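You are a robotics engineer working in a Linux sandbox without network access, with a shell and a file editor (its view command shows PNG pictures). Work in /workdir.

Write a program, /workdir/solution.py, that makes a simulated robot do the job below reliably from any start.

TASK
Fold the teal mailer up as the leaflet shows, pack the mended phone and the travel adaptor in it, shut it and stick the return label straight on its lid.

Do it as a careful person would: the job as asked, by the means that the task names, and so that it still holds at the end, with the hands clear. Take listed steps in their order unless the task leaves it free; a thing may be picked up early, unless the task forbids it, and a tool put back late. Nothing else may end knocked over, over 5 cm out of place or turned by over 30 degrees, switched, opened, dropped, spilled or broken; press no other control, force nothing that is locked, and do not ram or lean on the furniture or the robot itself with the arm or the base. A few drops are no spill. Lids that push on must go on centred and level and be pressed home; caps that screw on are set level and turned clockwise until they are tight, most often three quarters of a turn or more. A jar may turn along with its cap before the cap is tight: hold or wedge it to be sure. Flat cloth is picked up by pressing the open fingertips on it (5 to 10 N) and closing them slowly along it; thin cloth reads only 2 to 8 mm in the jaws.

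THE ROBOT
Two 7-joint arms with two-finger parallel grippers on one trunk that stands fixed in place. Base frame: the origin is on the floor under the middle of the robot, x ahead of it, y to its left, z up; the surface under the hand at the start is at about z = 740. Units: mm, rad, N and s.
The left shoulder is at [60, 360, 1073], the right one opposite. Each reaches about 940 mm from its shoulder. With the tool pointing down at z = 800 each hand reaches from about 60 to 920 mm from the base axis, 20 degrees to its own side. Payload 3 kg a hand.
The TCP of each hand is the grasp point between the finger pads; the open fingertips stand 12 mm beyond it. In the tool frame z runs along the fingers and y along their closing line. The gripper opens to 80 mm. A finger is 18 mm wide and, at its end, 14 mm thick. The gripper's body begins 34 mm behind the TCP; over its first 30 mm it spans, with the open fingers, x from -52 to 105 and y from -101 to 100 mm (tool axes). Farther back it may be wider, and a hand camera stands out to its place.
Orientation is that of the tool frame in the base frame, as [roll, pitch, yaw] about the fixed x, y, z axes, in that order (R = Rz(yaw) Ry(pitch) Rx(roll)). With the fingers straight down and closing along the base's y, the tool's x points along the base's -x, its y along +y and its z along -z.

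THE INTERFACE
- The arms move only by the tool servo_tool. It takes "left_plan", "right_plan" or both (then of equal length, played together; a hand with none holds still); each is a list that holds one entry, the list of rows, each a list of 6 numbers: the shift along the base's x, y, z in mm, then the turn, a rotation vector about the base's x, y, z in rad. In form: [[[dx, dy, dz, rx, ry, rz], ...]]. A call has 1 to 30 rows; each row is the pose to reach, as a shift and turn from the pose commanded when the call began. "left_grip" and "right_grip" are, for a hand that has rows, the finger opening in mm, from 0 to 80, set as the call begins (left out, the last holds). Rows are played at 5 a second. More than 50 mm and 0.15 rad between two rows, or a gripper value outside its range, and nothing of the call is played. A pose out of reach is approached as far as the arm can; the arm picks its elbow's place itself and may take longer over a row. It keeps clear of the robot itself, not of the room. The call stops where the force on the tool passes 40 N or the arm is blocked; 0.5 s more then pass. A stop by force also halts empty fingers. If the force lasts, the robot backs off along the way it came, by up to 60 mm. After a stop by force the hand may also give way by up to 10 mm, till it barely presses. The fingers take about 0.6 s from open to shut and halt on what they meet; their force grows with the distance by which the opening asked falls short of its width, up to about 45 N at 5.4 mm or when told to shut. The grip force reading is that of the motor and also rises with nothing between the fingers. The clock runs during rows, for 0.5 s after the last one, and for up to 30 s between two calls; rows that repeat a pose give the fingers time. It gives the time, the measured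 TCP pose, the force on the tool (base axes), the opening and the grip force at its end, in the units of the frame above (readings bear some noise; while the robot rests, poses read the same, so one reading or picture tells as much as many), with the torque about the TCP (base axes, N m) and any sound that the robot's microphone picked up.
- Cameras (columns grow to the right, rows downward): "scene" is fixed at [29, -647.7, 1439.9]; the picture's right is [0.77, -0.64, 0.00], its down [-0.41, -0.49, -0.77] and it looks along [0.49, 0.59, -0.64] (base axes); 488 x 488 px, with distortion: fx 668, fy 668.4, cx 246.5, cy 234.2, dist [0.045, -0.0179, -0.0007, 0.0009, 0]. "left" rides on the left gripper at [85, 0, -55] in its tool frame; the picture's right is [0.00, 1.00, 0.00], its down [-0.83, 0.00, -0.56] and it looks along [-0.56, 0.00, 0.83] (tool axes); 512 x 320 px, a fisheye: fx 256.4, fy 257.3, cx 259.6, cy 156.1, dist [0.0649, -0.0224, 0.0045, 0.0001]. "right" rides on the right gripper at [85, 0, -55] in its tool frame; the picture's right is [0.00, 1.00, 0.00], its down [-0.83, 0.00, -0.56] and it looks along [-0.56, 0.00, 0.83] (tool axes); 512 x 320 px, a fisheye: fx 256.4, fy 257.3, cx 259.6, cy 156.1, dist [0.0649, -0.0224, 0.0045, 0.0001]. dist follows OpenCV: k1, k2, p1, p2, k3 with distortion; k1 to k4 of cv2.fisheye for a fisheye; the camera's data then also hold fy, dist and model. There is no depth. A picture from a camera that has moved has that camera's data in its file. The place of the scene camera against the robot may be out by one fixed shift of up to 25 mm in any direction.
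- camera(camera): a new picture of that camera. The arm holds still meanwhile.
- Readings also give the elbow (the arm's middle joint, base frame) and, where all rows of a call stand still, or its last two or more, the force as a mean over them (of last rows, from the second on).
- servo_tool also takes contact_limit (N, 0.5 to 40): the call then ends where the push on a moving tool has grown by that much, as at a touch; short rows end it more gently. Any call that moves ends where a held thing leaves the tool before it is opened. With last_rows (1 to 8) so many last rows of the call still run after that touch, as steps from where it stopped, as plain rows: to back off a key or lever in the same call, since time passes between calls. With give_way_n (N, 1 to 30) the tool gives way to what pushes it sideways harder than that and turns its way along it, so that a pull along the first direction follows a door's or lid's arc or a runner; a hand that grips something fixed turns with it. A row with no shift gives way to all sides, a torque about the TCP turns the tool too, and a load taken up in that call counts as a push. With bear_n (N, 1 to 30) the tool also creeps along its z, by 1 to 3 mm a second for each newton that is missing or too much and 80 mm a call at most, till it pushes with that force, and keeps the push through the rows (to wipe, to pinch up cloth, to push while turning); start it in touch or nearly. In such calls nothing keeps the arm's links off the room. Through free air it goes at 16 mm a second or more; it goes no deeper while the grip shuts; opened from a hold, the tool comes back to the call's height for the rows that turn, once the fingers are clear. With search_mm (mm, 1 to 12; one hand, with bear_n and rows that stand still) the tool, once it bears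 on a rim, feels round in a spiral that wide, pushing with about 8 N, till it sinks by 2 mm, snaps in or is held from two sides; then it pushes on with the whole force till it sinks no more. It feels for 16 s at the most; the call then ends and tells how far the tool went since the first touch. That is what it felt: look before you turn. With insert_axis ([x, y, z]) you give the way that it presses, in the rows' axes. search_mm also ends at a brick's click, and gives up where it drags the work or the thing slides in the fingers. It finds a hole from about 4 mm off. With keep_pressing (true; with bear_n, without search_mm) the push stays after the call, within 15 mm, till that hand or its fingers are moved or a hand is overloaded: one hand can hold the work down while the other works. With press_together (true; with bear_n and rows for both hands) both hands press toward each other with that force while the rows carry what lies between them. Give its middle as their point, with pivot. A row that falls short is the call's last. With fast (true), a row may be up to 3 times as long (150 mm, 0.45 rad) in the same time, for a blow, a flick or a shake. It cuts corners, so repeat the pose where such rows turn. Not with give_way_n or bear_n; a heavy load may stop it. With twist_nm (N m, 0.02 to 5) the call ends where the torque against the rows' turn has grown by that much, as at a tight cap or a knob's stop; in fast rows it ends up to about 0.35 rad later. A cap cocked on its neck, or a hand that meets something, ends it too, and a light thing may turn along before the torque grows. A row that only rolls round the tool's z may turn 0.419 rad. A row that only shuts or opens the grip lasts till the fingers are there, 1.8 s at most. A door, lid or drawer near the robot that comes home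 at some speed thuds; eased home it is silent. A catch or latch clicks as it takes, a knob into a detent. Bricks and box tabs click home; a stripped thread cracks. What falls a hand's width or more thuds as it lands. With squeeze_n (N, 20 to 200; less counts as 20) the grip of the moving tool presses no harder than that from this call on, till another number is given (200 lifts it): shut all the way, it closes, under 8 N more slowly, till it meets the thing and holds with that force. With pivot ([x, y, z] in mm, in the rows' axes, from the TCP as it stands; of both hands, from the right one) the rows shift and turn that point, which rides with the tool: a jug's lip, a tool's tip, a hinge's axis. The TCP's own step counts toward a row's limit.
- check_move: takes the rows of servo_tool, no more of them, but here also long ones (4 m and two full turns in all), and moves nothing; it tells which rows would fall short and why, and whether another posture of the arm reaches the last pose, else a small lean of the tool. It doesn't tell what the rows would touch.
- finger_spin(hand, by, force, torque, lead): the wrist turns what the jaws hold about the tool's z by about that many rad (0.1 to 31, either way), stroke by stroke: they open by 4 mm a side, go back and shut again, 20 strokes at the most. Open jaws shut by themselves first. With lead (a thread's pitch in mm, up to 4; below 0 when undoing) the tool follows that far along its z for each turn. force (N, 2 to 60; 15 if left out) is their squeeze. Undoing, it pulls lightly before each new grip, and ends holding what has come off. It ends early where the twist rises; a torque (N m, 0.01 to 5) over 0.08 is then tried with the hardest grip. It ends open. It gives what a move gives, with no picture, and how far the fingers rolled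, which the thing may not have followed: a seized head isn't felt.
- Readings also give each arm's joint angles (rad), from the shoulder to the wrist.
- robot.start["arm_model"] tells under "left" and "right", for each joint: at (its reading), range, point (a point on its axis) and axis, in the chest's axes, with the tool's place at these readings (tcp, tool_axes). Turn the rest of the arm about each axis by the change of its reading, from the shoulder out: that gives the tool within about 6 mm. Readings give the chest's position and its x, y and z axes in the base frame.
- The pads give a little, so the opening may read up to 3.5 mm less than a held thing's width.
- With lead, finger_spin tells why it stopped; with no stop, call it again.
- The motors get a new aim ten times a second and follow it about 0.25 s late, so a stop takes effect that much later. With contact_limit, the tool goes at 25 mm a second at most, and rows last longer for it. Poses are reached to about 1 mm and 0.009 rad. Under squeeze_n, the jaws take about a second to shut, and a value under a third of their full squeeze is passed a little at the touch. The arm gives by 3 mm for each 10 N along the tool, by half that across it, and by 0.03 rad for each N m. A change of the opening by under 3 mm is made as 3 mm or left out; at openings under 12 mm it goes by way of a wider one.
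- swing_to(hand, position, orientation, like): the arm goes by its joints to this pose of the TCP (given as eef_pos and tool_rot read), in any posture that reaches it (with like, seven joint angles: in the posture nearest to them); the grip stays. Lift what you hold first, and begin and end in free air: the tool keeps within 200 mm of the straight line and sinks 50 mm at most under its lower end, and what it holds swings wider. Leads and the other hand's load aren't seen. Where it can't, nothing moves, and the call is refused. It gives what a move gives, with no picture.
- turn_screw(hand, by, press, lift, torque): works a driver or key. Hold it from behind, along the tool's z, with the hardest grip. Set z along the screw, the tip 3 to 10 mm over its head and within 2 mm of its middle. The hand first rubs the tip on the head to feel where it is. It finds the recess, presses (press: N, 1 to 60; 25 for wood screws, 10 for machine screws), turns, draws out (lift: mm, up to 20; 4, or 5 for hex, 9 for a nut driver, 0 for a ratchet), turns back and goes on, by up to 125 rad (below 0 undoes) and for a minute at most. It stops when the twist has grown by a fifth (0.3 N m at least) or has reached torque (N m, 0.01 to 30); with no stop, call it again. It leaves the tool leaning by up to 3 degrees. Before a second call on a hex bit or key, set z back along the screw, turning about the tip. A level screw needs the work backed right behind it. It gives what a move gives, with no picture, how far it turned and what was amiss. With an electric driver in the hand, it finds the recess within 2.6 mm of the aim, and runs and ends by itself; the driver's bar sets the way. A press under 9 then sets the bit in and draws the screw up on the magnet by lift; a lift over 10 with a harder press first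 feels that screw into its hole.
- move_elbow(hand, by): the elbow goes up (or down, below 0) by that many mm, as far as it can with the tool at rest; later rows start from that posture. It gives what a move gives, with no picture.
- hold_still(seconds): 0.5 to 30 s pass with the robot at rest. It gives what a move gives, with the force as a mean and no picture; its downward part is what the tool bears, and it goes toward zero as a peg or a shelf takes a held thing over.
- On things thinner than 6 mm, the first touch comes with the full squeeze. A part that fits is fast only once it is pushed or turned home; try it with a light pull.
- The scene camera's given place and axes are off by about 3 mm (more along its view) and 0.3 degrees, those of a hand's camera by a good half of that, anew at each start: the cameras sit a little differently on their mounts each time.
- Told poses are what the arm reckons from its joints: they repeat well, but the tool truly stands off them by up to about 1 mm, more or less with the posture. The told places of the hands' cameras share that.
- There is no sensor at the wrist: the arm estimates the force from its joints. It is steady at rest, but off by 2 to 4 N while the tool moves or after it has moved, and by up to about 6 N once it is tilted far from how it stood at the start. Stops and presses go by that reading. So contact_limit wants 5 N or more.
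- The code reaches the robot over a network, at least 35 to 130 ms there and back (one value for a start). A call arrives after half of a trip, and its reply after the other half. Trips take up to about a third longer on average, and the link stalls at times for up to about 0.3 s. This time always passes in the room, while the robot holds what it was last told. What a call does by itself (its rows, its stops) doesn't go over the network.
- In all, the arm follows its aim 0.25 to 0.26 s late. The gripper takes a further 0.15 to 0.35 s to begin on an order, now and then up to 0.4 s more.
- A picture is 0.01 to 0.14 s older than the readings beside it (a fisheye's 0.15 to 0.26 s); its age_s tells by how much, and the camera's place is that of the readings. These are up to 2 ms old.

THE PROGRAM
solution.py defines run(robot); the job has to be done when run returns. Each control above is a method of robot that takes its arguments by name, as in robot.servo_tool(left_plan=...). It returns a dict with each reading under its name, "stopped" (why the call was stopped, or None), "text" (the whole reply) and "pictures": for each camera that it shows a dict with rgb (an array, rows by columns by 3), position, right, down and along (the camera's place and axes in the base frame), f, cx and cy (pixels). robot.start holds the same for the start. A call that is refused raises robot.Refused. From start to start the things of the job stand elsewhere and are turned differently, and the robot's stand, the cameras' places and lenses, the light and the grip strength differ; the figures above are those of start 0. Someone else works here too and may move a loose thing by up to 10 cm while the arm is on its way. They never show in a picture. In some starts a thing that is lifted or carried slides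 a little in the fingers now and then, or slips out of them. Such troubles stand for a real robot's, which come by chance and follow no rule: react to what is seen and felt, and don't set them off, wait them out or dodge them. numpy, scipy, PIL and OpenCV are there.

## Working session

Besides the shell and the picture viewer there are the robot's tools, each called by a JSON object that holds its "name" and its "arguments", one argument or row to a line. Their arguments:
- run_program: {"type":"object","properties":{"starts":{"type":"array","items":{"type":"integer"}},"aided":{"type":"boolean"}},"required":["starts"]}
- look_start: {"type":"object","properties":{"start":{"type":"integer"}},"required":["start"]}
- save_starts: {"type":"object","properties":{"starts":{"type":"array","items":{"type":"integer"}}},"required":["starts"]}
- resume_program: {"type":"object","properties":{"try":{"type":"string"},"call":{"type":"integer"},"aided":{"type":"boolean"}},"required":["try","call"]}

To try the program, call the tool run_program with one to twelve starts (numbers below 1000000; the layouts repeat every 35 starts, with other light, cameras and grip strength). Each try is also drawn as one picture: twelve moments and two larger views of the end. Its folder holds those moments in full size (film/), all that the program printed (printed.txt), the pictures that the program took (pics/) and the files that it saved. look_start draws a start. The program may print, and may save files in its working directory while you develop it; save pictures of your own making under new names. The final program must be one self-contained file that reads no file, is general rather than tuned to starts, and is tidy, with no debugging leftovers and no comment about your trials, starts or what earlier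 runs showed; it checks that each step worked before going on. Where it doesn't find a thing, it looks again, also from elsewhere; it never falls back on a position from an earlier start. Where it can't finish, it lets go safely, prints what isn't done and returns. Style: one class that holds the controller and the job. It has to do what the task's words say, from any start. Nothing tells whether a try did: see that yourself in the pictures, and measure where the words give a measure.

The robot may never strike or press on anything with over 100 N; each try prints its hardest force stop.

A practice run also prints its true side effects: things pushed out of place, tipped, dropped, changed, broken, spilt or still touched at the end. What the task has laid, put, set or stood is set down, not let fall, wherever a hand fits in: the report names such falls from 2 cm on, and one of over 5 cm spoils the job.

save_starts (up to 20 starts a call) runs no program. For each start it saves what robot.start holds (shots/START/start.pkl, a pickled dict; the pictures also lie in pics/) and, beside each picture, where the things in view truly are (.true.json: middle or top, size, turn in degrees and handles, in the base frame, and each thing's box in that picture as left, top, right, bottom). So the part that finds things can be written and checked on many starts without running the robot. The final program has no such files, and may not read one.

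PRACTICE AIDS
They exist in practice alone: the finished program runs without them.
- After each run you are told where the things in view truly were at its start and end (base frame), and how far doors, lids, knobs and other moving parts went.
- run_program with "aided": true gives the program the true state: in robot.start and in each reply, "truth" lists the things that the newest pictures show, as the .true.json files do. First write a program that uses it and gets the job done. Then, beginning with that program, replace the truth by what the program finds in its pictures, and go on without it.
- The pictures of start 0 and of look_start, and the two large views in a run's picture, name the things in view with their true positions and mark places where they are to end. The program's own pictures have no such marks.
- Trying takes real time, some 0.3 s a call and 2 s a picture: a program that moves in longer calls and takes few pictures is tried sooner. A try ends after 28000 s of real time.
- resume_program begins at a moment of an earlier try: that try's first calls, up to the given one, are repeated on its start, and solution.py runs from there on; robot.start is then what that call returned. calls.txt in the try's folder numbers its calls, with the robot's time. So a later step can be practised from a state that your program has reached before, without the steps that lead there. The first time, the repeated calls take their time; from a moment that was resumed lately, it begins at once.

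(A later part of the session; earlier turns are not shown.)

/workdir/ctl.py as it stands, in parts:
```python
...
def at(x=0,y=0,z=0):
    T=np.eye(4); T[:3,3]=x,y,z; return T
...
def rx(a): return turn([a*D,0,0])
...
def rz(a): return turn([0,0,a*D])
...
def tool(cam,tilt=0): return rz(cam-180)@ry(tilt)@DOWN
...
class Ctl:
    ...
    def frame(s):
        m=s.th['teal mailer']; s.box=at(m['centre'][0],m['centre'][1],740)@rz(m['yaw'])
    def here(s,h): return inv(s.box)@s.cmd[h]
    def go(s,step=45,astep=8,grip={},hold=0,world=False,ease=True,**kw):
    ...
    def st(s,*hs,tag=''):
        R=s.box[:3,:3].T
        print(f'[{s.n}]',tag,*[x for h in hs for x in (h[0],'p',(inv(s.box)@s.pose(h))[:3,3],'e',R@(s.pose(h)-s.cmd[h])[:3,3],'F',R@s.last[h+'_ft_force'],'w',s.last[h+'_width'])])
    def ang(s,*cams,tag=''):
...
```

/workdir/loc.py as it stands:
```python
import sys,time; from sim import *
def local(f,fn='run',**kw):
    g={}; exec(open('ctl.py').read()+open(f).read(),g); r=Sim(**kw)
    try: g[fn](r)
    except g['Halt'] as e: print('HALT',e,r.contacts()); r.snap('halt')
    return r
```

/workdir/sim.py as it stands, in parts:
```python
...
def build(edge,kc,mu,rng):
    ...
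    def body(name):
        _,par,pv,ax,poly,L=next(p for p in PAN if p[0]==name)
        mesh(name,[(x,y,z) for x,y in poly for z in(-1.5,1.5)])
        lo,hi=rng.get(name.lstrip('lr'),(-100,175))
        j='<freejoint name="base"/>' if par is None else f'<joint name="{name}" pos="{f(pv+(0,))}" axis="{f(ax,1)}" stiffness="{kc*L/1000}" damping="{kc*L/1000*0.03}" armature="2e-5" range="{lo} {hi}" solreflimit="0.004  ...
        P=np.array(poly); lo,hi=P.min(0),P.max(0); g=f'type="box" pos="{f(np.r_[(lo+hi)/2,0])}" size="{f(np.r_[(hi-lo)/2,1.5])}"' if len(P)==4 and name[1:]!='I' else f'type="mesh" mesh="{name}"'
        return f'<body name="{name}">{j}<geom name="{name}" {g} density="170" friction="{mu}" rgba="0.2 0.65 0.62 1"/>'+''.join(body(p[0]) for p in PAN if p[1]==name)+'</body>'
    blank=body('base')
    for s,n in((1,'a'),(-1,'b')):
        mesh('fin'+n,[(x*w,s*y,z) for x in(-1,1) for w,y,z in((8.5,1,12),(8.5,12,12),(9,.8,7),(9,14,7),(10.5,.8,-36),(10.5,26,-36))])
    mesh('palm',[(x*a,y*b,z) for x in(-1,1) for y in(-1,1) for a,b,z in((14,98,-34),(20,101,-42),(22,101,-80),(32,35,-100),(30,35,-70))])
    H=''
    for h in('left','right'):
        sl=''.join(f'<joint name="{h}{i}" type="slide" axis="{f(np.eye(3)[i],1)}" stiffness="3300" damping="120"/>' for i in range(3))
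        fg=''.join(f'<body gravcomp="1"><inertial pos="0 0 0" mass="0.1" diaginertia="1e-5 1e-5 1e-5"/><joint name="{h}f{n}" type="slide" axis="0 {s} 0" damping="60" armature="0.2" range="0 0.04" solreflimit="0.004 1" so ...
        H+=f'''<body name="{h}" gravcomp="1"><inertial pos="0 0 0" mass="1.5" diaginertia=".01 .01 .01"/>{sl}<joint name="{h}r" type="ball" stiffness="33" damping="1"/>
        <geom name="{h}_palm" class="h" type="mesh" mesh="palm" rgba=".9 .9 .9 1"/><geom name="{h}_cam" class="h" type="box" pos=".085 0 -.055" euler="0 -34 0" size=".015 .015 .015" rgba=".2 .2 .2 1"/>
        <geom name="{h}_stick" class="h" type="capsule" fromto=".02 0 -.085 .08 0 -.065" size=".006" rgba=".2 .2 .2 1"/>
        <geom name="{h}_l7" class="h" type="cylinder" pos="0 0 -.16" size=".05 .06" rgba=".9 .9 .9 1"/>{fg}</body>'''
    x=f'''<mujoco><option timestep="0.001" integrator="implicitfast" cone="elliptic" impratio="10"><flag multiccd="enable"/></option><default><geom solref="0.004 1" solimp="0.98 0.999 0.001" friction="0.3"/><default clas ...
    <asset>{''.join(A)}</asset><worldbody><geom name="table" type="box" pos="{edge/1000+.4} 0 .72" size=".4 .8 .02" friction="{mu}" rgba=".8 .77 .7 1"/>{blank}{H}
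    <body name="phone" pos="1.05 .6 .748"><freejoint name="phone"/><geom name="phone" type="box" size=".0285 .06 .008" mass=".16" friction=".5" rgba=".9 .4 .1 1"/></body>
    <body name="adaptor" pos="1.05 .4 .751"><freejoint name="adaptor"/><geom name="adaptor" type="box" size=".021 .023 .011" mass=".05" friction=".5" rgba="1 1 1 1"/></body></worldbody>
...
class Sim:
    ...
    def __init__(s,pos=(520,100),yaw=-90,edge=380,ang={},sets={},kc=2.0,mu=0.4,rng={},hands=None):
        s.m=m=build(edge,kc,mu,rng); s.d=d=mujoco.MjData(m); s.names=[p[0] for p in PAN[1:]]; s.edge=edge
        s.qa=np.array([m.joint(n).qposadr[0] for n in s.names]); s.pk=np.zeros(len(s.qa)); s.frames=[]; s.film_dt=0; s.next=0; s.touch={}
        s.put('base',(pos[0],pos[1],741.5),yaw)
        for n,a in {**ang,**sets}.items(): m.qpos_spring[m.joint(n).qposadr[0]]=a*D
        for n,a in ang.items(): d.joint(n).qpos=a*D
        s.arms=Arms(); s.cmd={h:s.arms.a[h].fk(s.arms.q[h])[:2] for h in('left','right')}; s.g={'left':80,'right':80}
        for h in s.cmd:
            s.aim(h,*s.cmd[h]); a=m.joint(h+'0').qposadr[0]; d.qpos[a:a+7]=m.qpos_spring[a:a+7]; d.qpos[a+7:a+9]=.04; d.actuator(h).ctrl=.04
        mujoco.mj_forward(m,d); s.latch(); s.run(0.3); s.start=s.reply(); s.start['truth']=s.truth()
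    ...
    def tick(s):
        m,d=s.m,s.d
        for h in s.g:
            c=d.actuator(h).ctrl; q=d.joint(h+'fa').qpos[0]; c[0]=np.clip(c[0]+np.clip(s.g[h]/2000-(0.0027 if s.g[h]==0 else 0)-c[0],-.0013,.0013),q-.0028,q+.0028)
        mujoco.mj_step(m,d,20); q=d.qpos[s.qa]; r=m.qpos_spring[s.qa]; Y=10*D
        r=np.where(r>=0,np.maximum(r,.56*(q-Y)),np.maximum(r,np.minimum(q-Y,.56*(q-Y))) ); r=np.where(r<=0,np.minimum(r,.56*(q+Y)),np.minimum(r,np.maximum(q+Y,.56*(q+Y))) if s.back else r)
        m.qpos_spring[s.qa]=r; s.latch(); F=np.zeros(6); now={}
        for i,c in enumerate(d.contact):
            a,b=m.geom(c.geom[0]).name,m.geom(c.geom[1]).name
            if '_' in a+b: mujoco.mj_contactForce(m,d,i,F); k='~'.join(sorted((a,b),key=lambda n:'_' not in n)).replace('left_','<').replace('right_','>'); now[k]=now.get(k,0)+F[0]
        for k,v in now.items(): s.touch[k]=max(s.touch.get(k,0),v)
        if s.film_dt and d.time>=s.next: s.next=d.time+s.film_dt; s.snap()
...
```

{"name": "resume_program", "arguments": {
  "try": "020_start22",
  "call": 53,
  "aided": true
}}

```text
start 22: the program ran to its end; ended at 164 s after 45 calls; force stops 0; side effects: ret box lid is still touched; picture: runs/030_start22/film.png
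truly, at the start (base frame, mm): teal mailer middle [492.0, -27.0, 741.0], turned -78.0 degrees; mended phone middle [698.0, 176.0, 748.0], turned -167.0 degrees; teal mailer inside top [496.0, -26.0, 743.0], turned -78.0 degrees; travel adaptor middle [561.0, 293.0, 751.0], turned 45.0 degrees; return label middle [519.0, -379.0, 815.0], turned -78.0 degrees; teal mailer left back ear middle [550.0, 95.0, 741.0], turned to 0.0 degrees (shut 90.0, open 0.0); teal mailer left inner wall middle [454.0, 158.0, 741.0], turned to -0.0 degrees (shut 90.0, open 0.0); teal mailer left lid wing middle [633.0, 105.0, 741.0], turned to 0.0 degrees (shut 90.0, open 0.0); teal mailer left wall top middle [461.0, 125.0, 741.0], turned to -0.0 degrees (shut 90.0, open 0.0); teal mailer left outer wall middle [468.0, 91.0, 741.0], turned to -0.0 degrees (shut 90.0, open 0.0); label feeder middle [569.0, -369.0, 777.0], turned -78.0 degrees; teal mailer right inner wall middle [531.0, -212.0, 741.0], turned to -0.0 degrees (shut 90.0, open 0.0); teal mailer right back ear middle [594.0, -115.0, 741.0], turned to 0.0 degrees (shut 90.0, open 0.0); teal mailer right wall top middle [524.0, -178.0, 741.0], turned to -0.0 degrees (shut 90.0, open 0.0); teal mailer right lid wing middle [674.0, -91.0, 741.0], turned to 0.0 degrees (shut 90.0, open 0.0); teal mailer right outer wall middle [517.0, -144.0, 741.0], turned to -0.0 degrees (shut 90.0, open 0.0)
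truly, at the end (base frame, mm): teal mailer middle [505.0, -26.0, 742.0], turned -78.0 degrees; mended phone middle [698.0, 176.0, 748.0], turned -167.0 degrees; teal mailer inside top [509.0, -25.0, 743.0], turned -78.0 degrees; travel adaptor middle [561.0, 293.0, 751.0], turned 45.0 degrees; teal mailer lid middle [666.0, 8.0, 741.0], turned to 0.0 degrees (shut 90.0, open 0.0); teal mailer front wall middle [439.0, -40.0, 768.0], turned to 59.4 degrees (shut 90.0, open 0.0); teal mailer right lid wing middle [687.0, -90.0, 742.0], turned to 0.3 degrees (shut 90.0, open 0.0); teal mailer back wall middle [587.0, -9.0, 741.0], turned to -0.0 degrees (shut 90.0, open 0.0); teal mailer tuck flap middle [742.0, 25.0, 742.0], turned to 0.0 degrees (shut 90.0, open 0.0); teal mailer right front ear middle [462.0, -145.0, 767.0], turned to -0.8 degrees (shut 90.0, open 0.0); teal mailer right back ear middle [608.0, -114.0, 742.0], turned to 0.0 degrees (shut 90.0, open 0.0); teal mailer left lid wing middle [645.0, 106.0, 742.0], turned to 0.0 degrees (shut 90.0, open 0.0); teal mailer left front ear middle [417.0, 65.0, 767.0], turned to -0.8 degrees (shut 90.0, open 0.0); teal mailer right outer wall middle [530.0, -144.0, 742.0], turned to 0.0 degrees (shut 90.0, open 0.0); teal mailer left back ear middle [562.0, 96.0, 742.0], turned to 0.0 degrees (shut 90.0, open 0.0); teal mailer right wall top middle [538.0, -178.0, 742.0], turned to 0.0 degrees (shut 90.0, open 0.0)
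truly, parts that move: teal mailer left back ear turns from 90 (shut) to 0 (open) degrees: 0 at the start, 0 to 0 on the way, 0 at the end; teal mailer left inner wall turns from 90 (shut) to 0 (open) degrees: -0 at the start, -0 to -0 on the way, -0 at the end; teal mailer left lid wing turns from 90 (shut) to 0 (open) degrees: 0 at the start, 0 to 0 on the way, 0 at the end; teal mailer left wall top turns from 90 (shut) to 0 (open) degrees: -0 at the start, -0 to -0 on the way, -0 at the end; teal mailer left outer wall turns from 90 (shut) to 0 (open) degrees: -0 at the start, -0 to -0 on the way, -0 at the end; teal mailer right inner wall turns from 90 (shut) to 0 (open) degrees: -0 at the start, -0 to -0 on the way, -0 at the end; teal mailer right back ear turns from 90 (shut) to 0 (open) degrees: 0 at the start, 0 to 0 on the way, 0 at the end; teal mailer right wall top turns from 90 (shut) to 0 (open) degrees: -0 at the start, -0 to -0 on the way, 0 at the end
[1] start F=76 | base [-0.  0.  2.] yaw -78.0 tilt 0
[2] waited F=76 | base [-0.  0.  2.] yaw -78.0 tilt 0
[5] up F=76 | base [-0.  0.  2.] yaw -78.0 tilt 0
[8] in F=76 | base [-0.  0.  2.] yaw -78.0 tilt 0
[10] 60 F=60 | base [-0.  0.  2.] yaw -78.0 tilt 0
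[12] released F=60 | base [-0.  0.  2.] yaw -78.0 tilt 0
[14] 48 F=48 | base [-0.  0.  2.] yaw -78.0 tilt 0
[16] released F=59 | base [-0.  0.  2.] yaw -78.0 tilt 0
[18] 36 F=36 | base [-0.  0.  2.] yaw -78.0 tilt 0
[20] released F=58 | base [-0.  0.  2.] yaw -78.0 tilt 0
[22] 10 F=10 | base [-0.  0.  2.] yaw -78.0 tilt 0
[24] released F=35 | base [-0.  0.  2.] yaw -78.0 tilt 0
[30] 60 F=64 | base [0.2 1.  3. ] yaw -78.0 tilt 1
[32] released F=52 | base [0.2 1.  2. ] yaw -78.0 tilt 0
[34] 80 B=2 F=78 | base [0.2 1.  4. ] yaw -78.0 tilt 2
[36] released F=52 | base [0.2 1.  2. ] yaw -78.0 tilt 0
[38] 100 B=4 F=94 L=2 | base [0.4 2.  9. ] yaw -78.0 tilt 6
[40] released F=52 | base [0.2 1.  2. ] yaw -78.0 tilt 0
[42] 130 F=129 | base [0.2 1.  2. ] yaw -78.0 tilt 0
[44] released F=59 | base [0.2 1.  2. ] yaw -78.0 tilt 0
```

```bash
cd /workdir && python3 - <<'EOF'
import re
s=open('sim.py').read()
s=s.replace('''stiffness="{kc*L/1000}" damping="{kc*L/1000*0.03}"''','''stiffness="{kc*L/1000}" frictionloss="{kc*L/1000*8.5*D}" solimpfriction="0.9999 0.9999 0.001" solreffriction="0.004 1" damping="{kc*L/1000*0.03}"''')
s=s.replace('kc=2.0','kc=1.4').replace('(-100,175)','(-175,175)')
a=s.index("        mujoco.mj_step(m,d,20); q=d.qpos[s.qa]"); b=s.index("        m.qpos_spring[s.qa]=r")
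s=s[:a]+'''        mujoco.mj_step(m,d,20); q=d.qpos[s.qa]; r=m.qpos_spring[s.qa]
        r=np.maximum(r,np.maximum(np.minimum(q-34*D,0),np.where(q>20.7*D,.56*q-11.6*D,-9))); r=np.minimum(r,np.minimum(np.maximum(q+34*D,0),np.where(q<-20.7*D,.56*q+11.6*D,9)))
'''+s[b:]
s=s.replace("for n,a in {**ang,**sets}.items(): m.qpos_spring[m.joint(n).qposadr[0]]=a*D","for n,a in {**{k:v-8*np.sign(v) for k,v in ang.items()},**sets}.items(): m.qpos_spring[m.joint(n).qposadr[0]]=a*D")
s=s.replace('pos="0 {s*0.002} 0.002" size="0.008 0.002 0.009"','pos="0 {s*0.002} 0.0027" size="0.008 0.002 0.009"')
open('sim.py','w').write(s)
EOF
cat > e3.py <<'EOF'
def run(robot):
    b=Ctl(robot); b.frame(); h='right'
    C=at(30,-51.5,1.5)@rz(180); R=tool(0); w=55; s=w+12-62.5
    def P(t,press,shift=0): return C@at(0,-s+shift,1.5+0.8-press)@rx(t)@at(0,12+w/2,12)@R
    b.go(right=P(-2.6,-100),grip={h:76}); b.go(right=P(-2.6,-5)); b.go(right=P(-2.6,5),step=2,hold=2); b.st(h,tag='pressed')
    b.go(grip={h:w},hold=5); b.st(h,tag='shut'); b.ang(h)
    for t in (5,12,20,27,33):
        b.go(right=P(t,5),astep=2,hold=1); b.st(h,tag=t); b.ang(h)
    b.go(grip={h:w+12},hold=4); b.go(right=at(0,0,40)@b.here(h)); b.ang(h,tag='released')
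EOF
python3 -c "
from loc import *
r=local('e3.py',pos=(540,0))" | cut -c1-200; python3 - <<'EOF'
import json,glob
for k in (7,13,22,0,15):
    t=[x for f in glob.glob(f'/workdir/shots/{k}/pics/*scene.true.json') for x in (lambda j:j if isinstance(j,list) else j.get('things',j))(json.load(open(f))) if x['name']=='teal mailer']
    print(k,t[0]['centre'],t[0]['yaw']) if t else print(k)
EOF
```

```text
[3] pressed r p [ 30.  -86.9  13.7] e [-0.   0.1  4.7] F [-0.   0.5 15.4] w 76.0
[4] shut r p [ 30.  -86.8  13.7] e [0.  0.2 4.7] F [ 0.   0.6 15.5] w 55.1
[5]  | base [-0.   0.1  1.5] yaw -90.0 tilt 0 | >fina~F:8 >fina~base:6 >finb~table:13 >padb~F:5 | l:j4 0.34 r:j7 0.02 MISS 24 gap 216 body 171 tab 157
[6] 5 r p [ 30.  -85.3  17.8] e [-0.   0.   3.6] F [-0.   0.  11.9] w 54.9
[7]  | base [-0.   0.1  1.5] yaw -90.0 tilt 0 | >fina~F:14 >fina~base:12 >finb~table:6 >padb~F:2 | l:j4 0.34 r:j7 0.36 gap 247 body 171 tab 161
[8] 12 r p [ 30.  -83.1  22.4] e [-0.  -0.   3.6] F [-0. -0. 12.] w 54.9
[9]  | base [-0.   0.1  1.5] yaw -90.0 tilt 0 | >fina~base:12 | l:j4 0.34 r:j7 0.38 gap 247 body 171 tab 166
[10] 20 r p [ 30.  -80.   27.3] e [-0.   0.   3.7] F [-0.   0.  12.1] w 54.8
[11]  | base [-0.   0.1  1.5] yaw -90.0 tilt 0 | >fina~base:12 | l:j4 0.34 r:j7 0.39 gap 245 body 171 tab 163
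[12] 27 r p [ 30.  -76.7  31.1] e [-0.   0.   3.7] F [-0.   0.  12.3] w 54.7
[13]  | base [-0.   0.1  1.5] yaw -90.0 tilt 0 | >fina~base:12 | l:j4 0.34 r:j7 0.39 gap 245 body 171 tab 157
[14] 33 r p [ 30.  -73.6  34.1] e [0.  0.  3.7] F [ 0.   0.1 12.4] w 54.6
[15]  | base [-0.   0.1  1.5] yaw -90.0 tilt 0 | >fina~base:12 | l:j4 0.34 r:j7 0.39 gap 247 body 171 tab 149
[18] released | base [-0.   0.3  1.5] yaw -90.0 tilt 0 | >fina~base:22 | l:j4 0.34 r:j7 0.36 gap 245 body 171 tab 149
7 [679.0, 139.0, 741.0] 77.0
13 [490.0, 217.0, 741.0] -48.0
22 [492.0, -27.0, 741.0] -78.0
0 [532.0, -63.0, 741.0] -57.0
15 [582.0, 77.0, 741.0] -92.0
```

```bash
cd /workdir && cat > e3.py <<'EOF'
def run(robot):
    b=Ctl(robot); h='right'
    for w,press,t0,shift in((55,7,-2,-2),):
        b.ang(h,'scene'); b.frame()
        C=at(30,-51.5,1.5)@rz(180); R=tool(180); s=w+12-62.5
        def P(t,press): return C@at(0,-s+shift,1.5+0.8-press)@rx(t)@at(0,12+w/2,12)@R
        b.go(right=P(t0,-100),grip={h:76}); b.go(right=P(t0,-5)); b.go(right=P(t0,press),step=2,hold=2); b.st(h,tag='pressed')
        b.go(grip={h:w},hold=5); b.st(h,tag='shut'); print(b.last['right_grasp_force']); b.ang(h)
        for t in (5,12,20,27,33):
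            b.go(right=P(t,press),astep=2,hold=1); b.st(h,tag=t); print(b.last['right_grasp_force']); b.ang(h)
        b.go(grip={h:w+12},hold=4); b.go(right=at(0,0,40)@b.here(h)); b.ang(h,tag='released')
EOF
cat ctl.py e3.py > solution.py
```

```text
(no output)
```

{"name": "run_program", "arguments": {
  "starts": [22],
  "aided": true
}}

```text
start 22: the program ran to its end; ended at 26 s after 20 calls; force stops 0; side effects: none; picture: runs/031_start22/film.png
truly, at the start (base frame, mm): teal mailer middle [492.0, -27.0, 741.0], turned -78.0 degrees; mended phone middle [698.0, 176.0, 748.0], turned -167.0 degrees; teal mailer inside top [496.0, -26.0, 743.0], turned -78.0 degrees; travel adaptor middle [561.0, 293.0, 751.0], turned 45.0 degrees; return label middle [519.0, -379.0, 815.0], turned -78.0 degrees; teal mailer left back ear middle [550.0, 95.0, 741.0], turned to 0.0 degrees (shut 90.0, open 0.0); teal mailer left inner wall middle [454.0, 158.0, 741.0], turned to -0.0 degrees (shut 90.0, open 0.0); teal mailer left lid wing middle [633.0, 105.0, 741.0], turned to 0.0 degrees (shut 90.0, open 0.0); teal mailer left wall top middle [461.0, 125.0, 741.0], turned to -0.0 degrees (shut 90.0, open 0.0); teal mailer left outer wall middle [468.0, 91.0, 741.0], turned to -0.0 degrees (shut 90.0, open 0.0); label feeder middle [569.0, -369.0, 777.0], turned -78.0 degrees; teal mailer right inner wall middle [531.0, -212.0, 741.0], turned to -0.0 degrees (shut 90.0, open 0.0); teal mailer right back ear middle [594.0, -115.0, 741.0], turned to 0.0 degrees (shut 90.0, open 0.0); teal mailer right wall top middle [524.0, -178.0, 741.0], turned to -0.0 degrees (shut 90.0, open 0.0); teal mailer right lid wing middle [674.0, -91.0, 741.0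], turned to 0.0 degrees (shut 90.0, open 0.0); teal mailer right outer wall middle [517.0, -144.0, 741.0], turned to -0.0 degrees (shut 90.0, open 0.0)
truly, at the end (base frame, mm): teal mailer middle [499.0, -23.0, 742.0], turned -78.0 degrees; mended phone middle [698.0, 176.0, 748.0], turned -167.0 degrees; teal mailer inside top [503.0, -23.0, 743.0], turned -78.0 degrees; travel adaptor middle [561.0, 293.0, 751.0], turned 45.0 degrees; teal mailer front wall middle [418.0, -41.0, 742.0], turned to 1.5 degrees (shut 90.0, open 0.0); teal mailer right front ear middle [442.0, -146.0, 742.0], turned to -0.0 degrees (shut 90.0, open 0.0); teal mailer right outer wall middle [525.0, -141.0, 742.0], turned to 0.1 degrees (shut 90.0, open 0.0); teal mailer left front ear middle [396.0, 64.0, 742.0], turned to 0.3 degrees (shut 90.0, open 0.0); teal mailer right wall top middle [532.0, -175.0, 742.0], turned to -0.1 degrees (shut 90.0, open 0.0); teal mailer back wall middle [580.0, -6.0, 742.0], turned to 0.0 degrees (shut 90.0, open 0.0); teal mailer left outer wall middle [473.0, 94.0, 742.0], turned to 0.1 degrees (shut 90.0, open 0.0); teal mailer right inner wall middle [539.0, -208.0, 742.0], turned to -0.0 degrees (shut 90.0, open 0.0); teal mailer right back ear middle [602.0, -111.0, 742.0], turned to 0.0 degrees (shut 90.0, open 0.0); teal mailer left wall top middle [466.0, 128.0, 742.0], turned to 0.0 degrees (shut 90.0, open 0.0); teal mailer left back ear middle [556.0, 99.0, 742.0], turned to 0.1 degrees (shut 90.0, open 0.0); teal mailer left inner wall middle [459.0, 161.0, 742.0], turned to 0.0 degrees (shut 90.0, open 0.0)
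truly, parts that move: teal mailer left back ear turns from 90 (shut) to 0 (open) degrees: 0 at the start, 0 to 0.1 on the way, 0.1 at the end; teal mailer left inner wall turns from 90 (shut) to 0 (open) degrees: -0 at the start, -0 to -0 on the way, 0 at the end; teal mailer left lid wing turns from 90 (shut) to 0 (open) degrees: 0 at the start, 0 to 0 on the way, 0 at the end; teal mailer left wall top turns from 90 (shut) to 0 (open) degrees: -0 at the start, -0 to -0 on the way, 0 at the end; teal mailer left outer wall turns from 90 (shut) to 0 (open) degrees: -0 at the start, -0 to 0.2 on the way, 0.1 at the end; teal mailer right inner wall turns from 90 (shut) to 0 (open) degrees: -0 at the start, -0 to -0 on the way, -0 at the end; teal mailer right back ear turns from 90 (shut) to 0 (open) degrees: 0 at the start, 0 to 0 on the way, 0 at the end; teal mailer right wall top turns from 90 (shut) to 0 (open) degrees: -0 at the start, -0.1 to -0 on the way, -0.1 at the end
[2]  | base [492. -27.   1.] yaw -78.0 tilt 0
[5] pressed r p [ 29.8 -84.   13.2] e [-0.2  0.9  5.8] F [ 2.3 -2.  13.5] w 75.4
[6] shut r p [ 29.4 -83.6  13.6] e [-0.6  1.3  6.2] F [ 3.5 -0.5 14.1] w 59.9
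11.0
[7]  | base [-0.8  1.2  2. ] yaw -78.0 tilt 0
[8] 5 r p [ 29.2 -82.4  17.7] e [-0.8  0.9  5.5] F [ 1.7 -0.7 12.7] w 57.4
4.8
[9]  F=7 | base [-1.5  2.4  1. ] yaw -78.0 tilt 0
[10] 12 r p [ 29.2 -80.2  21.8] e [-0.8  0.9  5. ] F [ 1.  -0.5 13.1] w 57.2
3.9
[11]  F=14 | base [-1.5  2.4  1. ] yaw -78.0 tilt 0
[12] 20 r p [ 29.1 -76.1  26.8] e [-0.9  1.9  5.2] F [-0.4  1.2 15.1] w 54.1
0.0
[13]  | base [-1.5  2.4  1. ] yaw -78.0 tilt 0
[14] 27 r p [ 29.3 -72.6  30.7] e [-0.7  2.2  5.3] F [-1.5  1.1 15.1] w 53.6
0.2
[15]  | base [-1.5  2.4  1. ] yaw -78.0 tilt 0
[16] 33 r p [ 28.8 -69.6  34. ] e [-1.2  2.   5.6] F [-0.4  1.3 16.6] w 53.6
0.0
[17]  | base [-1.5  2.4  1. ] yaw -78.0 tilt 0
[20] released | base [-2.5  7.7  2. ] yaw -78.0 tilt 0
```

```bash
cd /workdir && cat > e3.py <<'EOF'
def run(robot):
    b=Ctl(robot); h='right'
    for C,W,cam,s,press,drag,more in((at(30,-51.5,1.5)@rz(180),62.5,180,6,10,8,0),(at(30,214.1,1.5),56,0,9,10,8,3),(at(158.1,25,1.5)@rz(-90),61.2,0,9,7,8,3)):
        b.ang('scene'); b.frame(); R=tool(cam); w=W+s-12
        def P(t,press,shift=0): return C@at(0,-s-2-shift,1.5+0.8-press)@rx(t)@at(0,12+w/2,12)@R
        b.go(right=P(-2,-100),grip={h:w+22}); b.go(right=P(-2,-5)); b.go(right=P(-2,press),step=3,hold=1); b.st(h,tag='pressed')
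        b.go(grip={h:w},hold=5); b.st(h,tag='shut'); print(b.last['right_grasp_force'])
        b.go(right=[P(t,press,drag*t/33) for t in(0,11,22,33)],astep=5,grip={h:w-more}); b.st(h); print(b.last['right_grasp_force']); b.ang(h)
        b.go(right=at(0,0,press-2)@b.here(h),grip={h:w+12},hold=4); b.go(right=at(0,0,90)@b.here(h)); b.ang(h,tag='released')
EOF
cat ctl.py e3.py > solution.py
```

```text
(no output)
```

{"name": "run_program", "arguments": {
  "starts": [22],
  "aided": true
}}

```text
start 22: the program crashed; ended at 10 s after 6 calls; force stops 1, the hardest at 40 N; side effects: ret box front is still touched; picture: runs/032_start22/film.png
truly, at the start (base frame, mm): teal mailer middle [492.0, -27.0, 741.0], turned -78.0 degrees; mended phone middle [698.0, 176.0, 748.0], turned -167.0 degrees; teal mailer inside top [496.0, -26.0, 743.0], turned -78.0 degrees; travel adaptor middle [561.0, 293.0, 751.0], turned 45.0 degrees; return label middle [519.0, -379.0, 815.0], turned -78.0 degrees; teal mailer left back ear middle [550.0, 95.0, 741.0], turned to 0.0 degrees (shut 90.0, open 0.0); teal mailer left inner wall middle [454.0, 158.0, 741.0], turned to -0.0 degrees (shut 90.0, open 0.0); teal mailer left lid wing middle [633.0, 105.0, 741.0], turned to 0.0 degrees (shut 90.0, open 0.0); teal mailer left wall top middle [461.0, 125.0, 741.0], turned to -0.0 degrees (shut 90.0, open 0.0); teal mailer left outer wall middle [468.0, 91.0, 741.0], turned to -0.0 degrees (shut 90.0, open 0.0); label feeder middle [569.0, -369.0, 777.0], turned -78.0 degrees; teal mailer right inner wall middle [531.0, -212.0, 741.0], turned to -0.0 degrees (shut 90.0, open 0.0); teal mailer right back ear middle [594.0, -115.0, 741.0], turned to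 0.0 degrees (shut 90.0, open 0.0); teal mailer right wall top middle [524.0, -178.0, 741.0], turned to -0.0 degrees (shut 90.0, open 0.0); teal mailer right lid wing middle [674.0, -91.0, 741.0], turned to 0.0 degrees (shut 90.0, open 0.0); teal mailer right outer wall middle [517.0, -144.0, 741.0], turned to -0.0 degrees (shut 90.0, open 0.0)
truly, at the end (base frame, mm): teal mailer middle [498.0, -25.0, 742.0], turned -78.0 degrees; mended phone middle [698.0, 176.0, 748.0], turned -167.0 degrees; teal mailer inside top [501.0, -24.0, 743.0], turned -78.0 degrees; travel adaptor middle [561.0, 293.0, 751.0], turned 45.0 degrees; return label middle [519.0, -379.0, 815.0], turned -78.0 degrees; teal mailer front wall middle [417.0, -42.0, 742.0], turned to 0.0 degrees (shut 90.0, open 0.0); teal mailer right front ear middle [441.0, -147.0, 742.0], turned to 0.1 degrees (shut 90.0, open 0.0); teal mailer right outer wall middle [523.0, -142.0, 742.0], turned to 0.0 degrees (shut 90.0, open 0.0); teal mailer left front ear middle [395.0, 63.0, 742.0], turned to 0.3 degrees (shut 90.0, open 0.0); teal mailer right wall top middle [530.0, -176.0, 742.0], turned to -0.0 degrees (shut 90.0, open 0.0); teal mailer back wall middle [579.0, -7.0, 742.0], turned to -0.0 degrees (shut 90.0, open 0.0); teal mailer left outer wall middle [472.0, 93.0, 742.0], turned to 0.3 degrees (shut 90.0, open 0.0); teal mailer right inner wall middle [538.0, -209.0, 742.0], turned to -0.0 degrees (shut 90.0, open 0.0); teal mailer right back ear middle [600.0, -112.0, 742.0], turned to 0.0 degrees (shut 90.0, open 0.0); teal mailer left wall top middle [465.0, 127.0, 742.0], turned to 0.0 degrees (shut 90.0, open 0.0); teal mailer left back ear middle [554.0, 98.0, 742.0], turned to 0.1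 degrees (shut 90.0, open 0.0)
truly, parts that move: teal mailer left back ear turns from 90 (shut) to 0 (open) degrees: 0 at the start, 0 to 0.1 on the way, 0.1 at the end; teal mailer left inner wall turns from 90 (shut) to 0 (open) degrees: -0 at the start, -0 to -0 on the way, -0 at the end; teal mailer left lid wing turns from 90 (shut) to 0 (open) degrees: 0 at the start, 0 to 0 on the way, 0 at the end; teal mailer left wall top turns from 90 (shut) to 0 (open) degrees: -0 at the start, -0 to -0 on the way, 0 at the end; teal mailer left outer wall turns from 90 (shut) to 0 (open) degrees: -0 at the start, -0 to 0.5 on the way, 0.3 at the end; teal mailer right inner wall turns from 90 (shut) to 0 (open) degrees: -0 at the start, -0 to -0 on the way, -0 at the end; teal mailer right back ear turns from 90 (shut) to 0 (open) degrees: 0 at the start, 0 to 0 on the way, 0 at the end; teal mailer right wall top turns from 90 (shut) to 0 (open) degrees: -0 at the start, -0 to -0 on the way, -0 at the end
[1]  | base [492. -27.   1.] yaw -78.0 tilt 0
[4] pressed r p [ 30.  -83.5  12.3] e [0.  0.7 7.9] F [ 4.  -3.4 19.2] w 79.0
[5] shut r p [ 29.3 -82.5  13.2] e [-0.7  1.7  8.8] F [ 4.1 -2.1 22.9] w 60.4
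9.3
   # 6 ['stopped in row 2 (right hand): the force on the tool passed its limit at 40 N (the readings are from after the stop); the commanded pose is now the measured one']
Traceback (most recent call last):
  File "solution.py", line 87, in run
    b.go(right=[P(t,press,drag*t/33) for t in(0,11,22,33)],astep=5,grip={h:w-more}); b.st(h); print(b.last['right_grasp_force']); b.ang(h)
    ~~~~^^^^^^^^^^^^^^^^^^^^^^^^^^^^^^^^^^^^^^^^^^^^^^^^^^^^^^^^^^^^^^^^^^^^^^^^^^^
  File "solution.py", line 60, in go
    if short or 'contact_limit' not in kw: raise Halt(s.last['stopped'])
                                           ^^^^^^^^^^^^^^^^^^^^^^^^^^^^^
<run_path>.Halt: stopped in row 2 (right hand): the force on the tool passed its limit at 40 N (the readings are from after the stop); the commanded pose is now the measured one
```

```bash
cd /workdir && cat > e3.py <<'EOF'
def run(robot):
    b=Ctl(robot); h='right'
    for C,W,cam,s,press,drag,more in((at(30,-51.5,1.5)@rz(180),62.5,180,6,6.5,8,0),(at(30,214.1,1.5),56,0,9,6.5,8,3),(at(158.1,25,1.5)@rz(-90),61.2,0,9,5,0,3)):
      try:
        b.ang('scene'); b.frame(); R=tool(cam); w=W+s-12
        def P(t,press,shift=0): return C@at(0,-s-2-shift,1.5+0.8-press)@rx(t)@at(0,12+w/2,12)@R
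        b.go(right=P(-2,-100),grip={h:w+22}); b.go(right=P(-2,-5)); b.go(right=P(-2,press),step=3,hold=1); b.st(h,tag='pressed')
        b.go(grip={h:w},hold=5); b.st(h,tag='shut'); print(b.last['right_grasp_force'])
        b.go(right=[P(t,press-min(t/11,1),drag*t/33) for t in(0,11,22,33)],astep=5,grip={h:w-more}); b.st(h); print(b.last['right_grasp_force']); b.ang(h)
      except Halt: pass
      b.go(right=at(0,0,press-2)@b.here(h),grip={h:w+12},hold=4); b.go(right=at(0,0,90)@b.here(h)); b.ang(h,tag='released')
EOF
cat ctl.py e3.py > solution.py
```

```text
(no output)
```

{"name": "run_program", "arguments": {
  "starts": [22],
  "aided": true
}}

```text
start 22: the program crashed; ended at 27 s after 22 calls; force stops 0; side effects: none; picture: runs/033_start22/film.png
truly, at the start (base frame, mm): teal mailer middle [492.0, -27.0, 741.0], turned -78.0 degrees; mended phone middle [698.0, 176.0, 748.0], turned -167.0 degrees; teal mailer inside top [496.0, -26.0, 743.0], turned -78.0 degrees; travel adaptor middle [561.0, 293.0, 751.0], turned 45.0 degrees; return label middle [519.0, -379.0, 815.0], turned -78.0 degrees; teal mailer left back ear middle [550.0, 95.0, 741.0], turned to 0.0 degrees (shut 90.0, open 0.0); teal mailer left inner wall middle [454.0, 158.0, 741.0], turned to -0.0 degrees (shut 90.0, open 0.0); teal mailer left lid wing middle [633.0, 105.0, 741.0], turned to 0.0 degrees (shut 90.0, open 0.0); teal mailer left wall top middle [461.0, 125.0, 741.0], turned to -0.0 degrees (shut 90.0, open 0.0); teal mailer left outer wall middle [468.0, 91.0, 741.0], turned to -0.0 degrees (shut 90.0, open 0.0); label feeder middle [569.0, -369.0, 777.0], turned -78.0 degrees; teal mailer right inner wall middle [531.0, -212.0, 741.0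], turned to -0.0 degrees (shut 90.0, open 0.0); teal mailer right back ear middle [594.0, -115.0, 741.0], turned to 0.0 degrees (shut 90.0, open 0.0); teal mailer right wall top middle [524.0, -178.0, 741.0], turned to -0.0 degrees (shut 90.0, open 0.0); teal mailer right lid wing middle [674.0, -91.0, 741.0], turned to 0.0 degrees (shut 90.0, open 0.0); teal mailer right outer wall middle [517.0, -144.0, 741.0], turned to -0.0 degrees (shut 90.0, open 0.0)
truly, at the end (base frame, mm): teal mailer middle [491.0, -27.0, 742.0], turned -78.0 degrees; mended phone middle [698.0, 176.0, 748.0], turned -167.0 degrees; teal mailer inside top [495.0, -26.0, 743.0], turned -78.0 degrees; travel adaptor middle [561.0, 293.0, 751.0], turned 45.0 degrees; return label middle [519.0, -379.0, 815.0], turned -78.0 degrees; teal mailer tuck flap middle [728.0, 24.0, 742.0], turned to 0.0 degrees (shut 90.0, open 0.0); teal mailer lid middle [652.0, 8.0, 741.0], turned to 0.0 degrees (shut 90.0, open 0.0); teal mailer right lid wing middle [673.0, -90.0, 742.0], turned to 0.0 degrees (shut 90.0, open 0.0); teal mailer left lid wing middle [631.0, 106.0, 742.0], turned to 0.1 degrees (shut 90.0, open 0.0); teal mailer back wall middle [572.0, -9.0, 742.0], turned to -0.0 degrees (shut 90.0, open 0.0); teal mailer right back ear middle [593.0, -115.0, 742.0], turned to 0.2 degrees (shut 90.0, open 0.0); teal mailer left back ear middle [548.0, 96.0, 742.0], turned to 0.1 degrees (shut 90.0, open 0.0); mailer leaflet middle [977.0, 81.0, 873.0], turned -92.0 degrees; teal mailer left inner wall middle [451.0, 158.0, 742.0], turned to -0.0 degrees (shut 90.0, open 0.0); teal mailer left wall top middle [458.0, 125.0, 742.0], turned to -0.0 degrees (shut 90.0, open 0.0); teal mailer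 right outer wall middle [516.0, -144.0, 742.0], turned to 0.0 degrees (shut 90.0, open 0.0)
truly, parts that move: teal mailer left back ear turns from 90 (shut) to 0 (open) degrees: 0 at the start, 0 to 0.1 on the way, 0.1 at the end; teal mailer left inner wall turns from 90 (shut) to 0 (open) degrees: -0 at the start, -0 to -0 on the way, -0 at the end; teal mailer left lid wing turns from 90 (shut) to 0 (open) degrees: 0 at the start, 0 to 0.1 on the way, 0.1 at the end; teal mailer left wall top turns from 90 (shut) to 0 (open) degrees: -0 at the start, -0 to -0 on the way, -0 at the end; teal mailer left outer wall turns from 90 (shut) to 0 (open) degrees: -0 at the start, -0 to 0.1 on the way, 0 at the end; teal mailer right inner wall turns from 90 (shut) to 0 (open) degrees: -0 at the start, -0 to -0 on the way, -0 at the end; teal mailer right back ear turns from 90 (shut) to 0 (open) degrees: 0 at the start, 0 to 0.2 on the way, 0.2 at the end; teal mailer right wall top turns from 90 (shut) to 0 (open) degrees: -0 at the start, -0 to -0 on the way, 0 at the end
[1]  | base [492. -27.   1.] yaw -78.0 tilt 0
[4] pressed r p [ 30.  -83.6  12.8] e [-0.   0.6  4.9] F [ 2.1 -0.2 12.3] w 79.6
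[5] shut r p [ 29.9 -83.1  13.6] e [-0.1  1.   5.7] F [ 2.7 -1.  14.1] w 57.8
2.7
[6]  r p [ 29.1 -62.5  34.5] e [-0.9  0.2  4.2] F [-0.2 -2.3 13.9] w 54.1
0.0
[7]  | base [-0.1  9.2  1. ] yaw -78.0 tilt 0
[10] released | base [-0.  14.3  2. ] yaw -78.0 tilt 0
[11]  | base [-0.  14.3  2. ] yaw -78.0 tilt 0
[14] pressed r p [ 30.  242.7  14.2] e [0.  0.7 6.3] F [ 2.3 -3.  11. ] w 75.2
[15] shut r p [ 29.9 243.1  14.4] e [-0.1  1.1  6.5] F [0.5 1.4 8.6] w 55.7
5.8
[16]  r p [ 29.7 221.7  34. ] e [-0.3  0.8  4.7] F [1.2 2.3 7.1] w 48.6
0.2
[17]  | base [-0.7 -8.   2. ] yaw -78.0 tilt 0
[20] released | base [ -0.2 -15.3   2. ] yaw -78.0 tilt 0
[21]  | base [ -0.2 -15.3   2. ] yaw -78.0 tilt 0
Traceback (most recent call last):
  File "solution.py", line 86, in run
    b.go(right=P(-2,-100),grip={h:w+22}); b.go(right=P(-2,-5)); b.go(right=P(-2,press),step=3,hold=1); b.st(h,tag='pressed')
    ~~~~^^^^^^^^^^^^^^^^^^^^^^^^^^^^^^^^
  File "solution.py", line 54, in go
    s.last=s.r.servo_tool(**a,**kw); s.n+=1; i+=m
           ~~~~~~~~~~~~~~^^^^^^^^^^
Refused: 80.2 is not a number from 0 to 80
```

```bash
cd /workdir && cat > e3.py <<'EOF'
def run(robot):
    b=Ctl(robot); h='right'
    for C,W,cam,s0,press in((at(30,-51.5,1.5)@rz(180),62.5,180,17,7),(at(30,214.1,1.5),56,0,17,7),(at(151.3,-30,1.5)@rz(-90),67.9,0,14,7)):
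      try:
        b.ang('scene'); b.frame(); R=tool(cam); w0=W+s0-13
        def P(t,press,s): return C@at(0,-s-3,1.5+0.8-press)@rx(t)@at(0,13+(W+s-13)/2,12)@R
        b.go(right=P(-2,-100,s0),grip={h:80}); b.go(right=P(-2,-5,s0)); b.go(right=P(-2,press,s0),step=3,hold=1)
        w=w0; b.go(grip={h:w},hold=3); b.st(h,tag=f"shut {w:.0f} {b.last['right_grasp_force']}")
        for t in (-2,6,14,22,30):
            w-=3; b.go(right=P(t,press,w+13-W),astep=3,grip={h:w}); b.st(h,tag=f"{t} {w:.0f} {b.last['right_grasp_force']}")
            if t in(14,30): b.ang(h)
      except Halt: pass
      b.go(right=at(0,0,press-1)@b.here(h)); b.go(grip={h:w+14},hold=3); b.go(right=at(0,0,90)@b.here(h)); b.ang(h,tag='released')
EOF
cat ctl.py e3.py > solution.py
```

```text
(no output)
```

{"name": "run_program", "arguments": {
  "starts": [22],
  "aided": true
}}

```text
start 22: the program ran to its end; ended at 56 s after 48 calls; force stops 0; side effects: none; picture: runs/034_start22/film.png
truly, at the start (base frame, mm): teal mailer middle [492.0, -27.0, 741.0], turned -78.0 degrees; mended phone middle [698.0, 176.0, 748.0], turned -167.0 degrees; teal mailer inside top [496.0, -26.0, 743.0], turned -78.0 degrees; travel adaptor middle [561.0, 293.0, 751.0], turned 45.0 degrees; return label middle [519.0, -379.0, 815.0], turned -78.0 degrees; teal mailer left back ear middle [550.0, 95.0, 741.0], turned to 0.0 degrees (shut 90.0, open 0.0); teal mailer left inner wall middle [454.0, 158.0, 741.0], turned to -0.0 degrees (shut 90.0, open 0.0); teal mailer left lid wing middle [633.0, 105.0, 741.0], turned to 0.0 degrees (shut 90.0, open 0.0); teal mailer left wall top middle [461.0, 125.0, 741.0], turned to -0.0 degrees (shut 90.0, open 0.0); teal mailer left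 outer wall middle [468.0, 91.0, 741.0], turned to -0.0 degrees (shut 90.0, open 0.0); label feeder middle [569.0, -369.0, 777.0], turned -78.0 degrees; teal mailer right inner wall middle [531.0, -212.0, 741.0], turned to -0.0 degrees (shut 90.0, open 0.0); teal mailer right back ear middle [594.0, -115.0, 741.0], turned to 0.0 degrees (shut 90.0, open 0.0); teal mailer right wall top middle [524.0, -178.0, 741.0], turned to -0.0 degrees (shut 90.0, open 0.0); teal mailer right lid wing middle [674.0, -91.0, 741.0], turned to 0.0 degrees (shut 90.0, open 0.0); teal mailer right outer wall middle [517.0, -144.0, 741.0], turned to -0.0 degrees (shut 90.0, open 0.0)
truly, at the end (base frame, mm): teal mailer middle [493.0, -15.0, 742.0], turned -78.0 degrees; mended phone middle [698.0, 176.0, 748.0], turned -167.0 degrees; teal mailer inside top [497.0, -14.0, 743.0], turned -78.0 degrees; travel adaptor middle [561.0, 293.0, 751.0], turned 45.0 degrees; return label middle [519.0, -379.0, 815.0], turned -78.0 degrees; teal mailer right inner wall middle [533.0, -199.0, 742.0], turned to 0.0 degrees (shut 90.0, open 0.0); teal mailer right wall top middle [526.0, -166.0, 742.0], turned to 0.4 degrees (shut 90.0, open 0.0); teal mailer right outer wall middle [518.0, -132.0, 742.0], turned to -0.0 degrees (shut 90.0, open 0.0); teal mailer right front ear middle [436.0, -137.0, 742.0], turned to 0.0 degrees (shut 90.0, open 0.0); teal mailer right back ear middle [595.0, -102.0, 742.0], turned to 0.0 degrees (shut 90.0, open 0.0); label feeder middle [569.0, -369.0, 777.0], turned -78.0 degrees; teal mailer front wall middle [412.0, -32.0, 742.0], turned to 0.1 degrees (shut 90.0, open 0.0); teal mailer right lid wing middle [675.0, -78.0, 742.0], turned to 0.1 degrees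 (shut 90.0, open 0.0); teal mailer back wall middle [574.0, 3.0, 742.0], turned to -0.0 degrees (shut 90.0, open 0.0); teal mailer left back ear middle [550.0, 108.0, 742.0], turned to 0.1 degrees (shut 90.0, open 0.0); teal mailer left lid wing middle [632.0, 118.0, 742.0], turned to 0.1 degrees (shut 90.0, open 0.0)
truly, parts that move: teal mailer left back ear turns from 90 (shut) to 0 (open) degrees: 0 at the start, 0 to 0.1 on the way, 0.1 at the end; teal mailer left inner wall turns from 90 (shut) to 0 (open) degrees: -0 at the start, -0 to -0 on the way, -0 at the end; teal mailer left lid wing turns from 90 (shut) to 0 (open) degrees: 0 at the start, 0 to 0.1 on the way, 0.1 at the end; teal mailer left wall top turns from 90 (shut) to 0 (open) degrees: -0 at the start, -0 to -0 on the way, 0 at the end; teal mailer left outer wall turns from 90 (shut) to 0 (open) degrees: -0 at the start, -0 to 0.1 on the way, 0 at the end; teal mailer right inner wall turns from 90 (shut) to 0 (open) degrees: -0 at the start, -0.3 to 4.1 on the way, 0 at the end; teal mailer right back ear turns from 90 (shut) to 0 (open) degrees: 0 at the start, 0 to 0 on the way, 0 at the end; teal mailer right wall top turns from 90 (shut) to 0 (open) degrees: -0 at the start, -0 to 3.9 on the way, 0.4 at the end
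[1]  | base [492. -27.   1.] yaw -78.0 tilt 0
[5] shut 66 3.0 r p [ 29.6 -77.   13.1] e [-0.4  1.1  5.9] F [ 3.  -1.3 15.5] w 67.6
[6] -2 64 9.1 r p [ 29.6 -77.   13.3] e [-0.4  2.6  6.1] F [ 3.1  3.3 13.2] w 67.5
[7] 6 60 4.7 r p [ 29.  -76.9  18.3] e [-1.   2.3  5. ] F [-1.2  3.9  9.1] w 59.7
[8] 14 58 0.1 r p [ 29.2 -74.7  23.7] e [-0.8  3.4  5.2] F [ 2.4  5.2 11.1] w 57.6
[9]  | base [-0.9  5.3  1. ] yaw -78.0 tilt 0
[10] 22 54 0.2 r p [ 29.2 -72.5  28.4] e [-0.8  3.8  5.4] F [-0.   5.2 11.3] w 54.5
[11] 30 52 0.0 r p [ 29.3 -69.9  32. ] e [-0.7  4.1  5.4] F [ 2.   5.6 11.5] w 50.9
[12]  | base [-0.  0.  1.] yaw -78.0 tilt 0
[16] released | base [-0.8  1.2  2. ] yaw -78.0 tilt 0
[17]  | base [-0.8  1.2  2. ] yaw -78.0 tilt 0
[21] shut 60 5.6 r p [ 28.9 237.6  14.2] e [-1.1  0.1  6.9] F [ 1.3 -0.8 13.8] w 63.1
[22] -2 57 3.4 r p [ 29.2 239.3  14.3] e [-0.8  0.3  7. ] F [ 1.3 -2.8 12.7] w 58.3
[23] 6 54 0.8 r p [ 29.  238.9  18.7] e [-1.   0.3  5.8] F [ 0.3 -0.1  9.6] w 54.7
[24] 14 51 0.2 r p [ 29.2 237.9  23.5] e [-0.8  0.4  5.7] F [ 1.  -2.8  9.7] w 50.9
[25]  | base [-2.3  3.6  2. ] yaw -78.0 tilt 0
[26] 22 48 0.1 r p [ 29.1 236.   27.7] e [-0.9  0.1  5.9] F [ 2.5 -0.2 11.2] w 47.7
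[27] 30 45 0.1 r p [ 28.9 233.4  31. ] e [-1.1 -0.4  6.1] F [-0.2 -1.4  9.8] w 44.1
[28]  | base [-1.3  8.4  2. ] yaw -78.0 tilt 0
[32] released | base [-1.3  3.4  2. ] yaw -78.0 tilt 0
[33]  | base [-1.3  3.4  2. ] yaw -78.0 tilt 0
[37] shut 69 4.2 r p [181.8 -29.4  14.1] e [-0.4  0.6  7. ] F [ 0.6 -1.8 20. ] w 70.9
[38] -2 66 6.3 r p [183.  -29.   13.8] e [-0.7  1.   6.6] F [-0.2 -1.3 18.7] w 68.8
[39] 6 63 8.3 r p [181.9 -28.6  18.6] e [-1.3  1.4  5.2] F [ 1.6  1.2 12.2] w 66.9
[40] 14 60 0.1 r p [181.3 -29.3  22.9] e [-0.8  0.7  4.1] F [ 0.2  1.7 11.7] w 58.9
[41]  | base [-9.8  2.1  2. ] yaw -79.0 tilt 0
[42] 22 57 0.1 r p [177.2 -29.3  28.3] e [-3.1  0.7  4.8] F [-0.4 -0.1 12.3] w 55.5
[43] 30 54 0.1 r p [174.4 -28.9  31.6] e [-3.5  1.1  4.4] F [-1.4  1.1 13.9] w 55.3
[44]  | base [-8.8  1.9  2. ] yaw -79.0 tilt 0
[48] released | base [-9.4 -1.1  2. ] yaw -78.0 tilt 0
```

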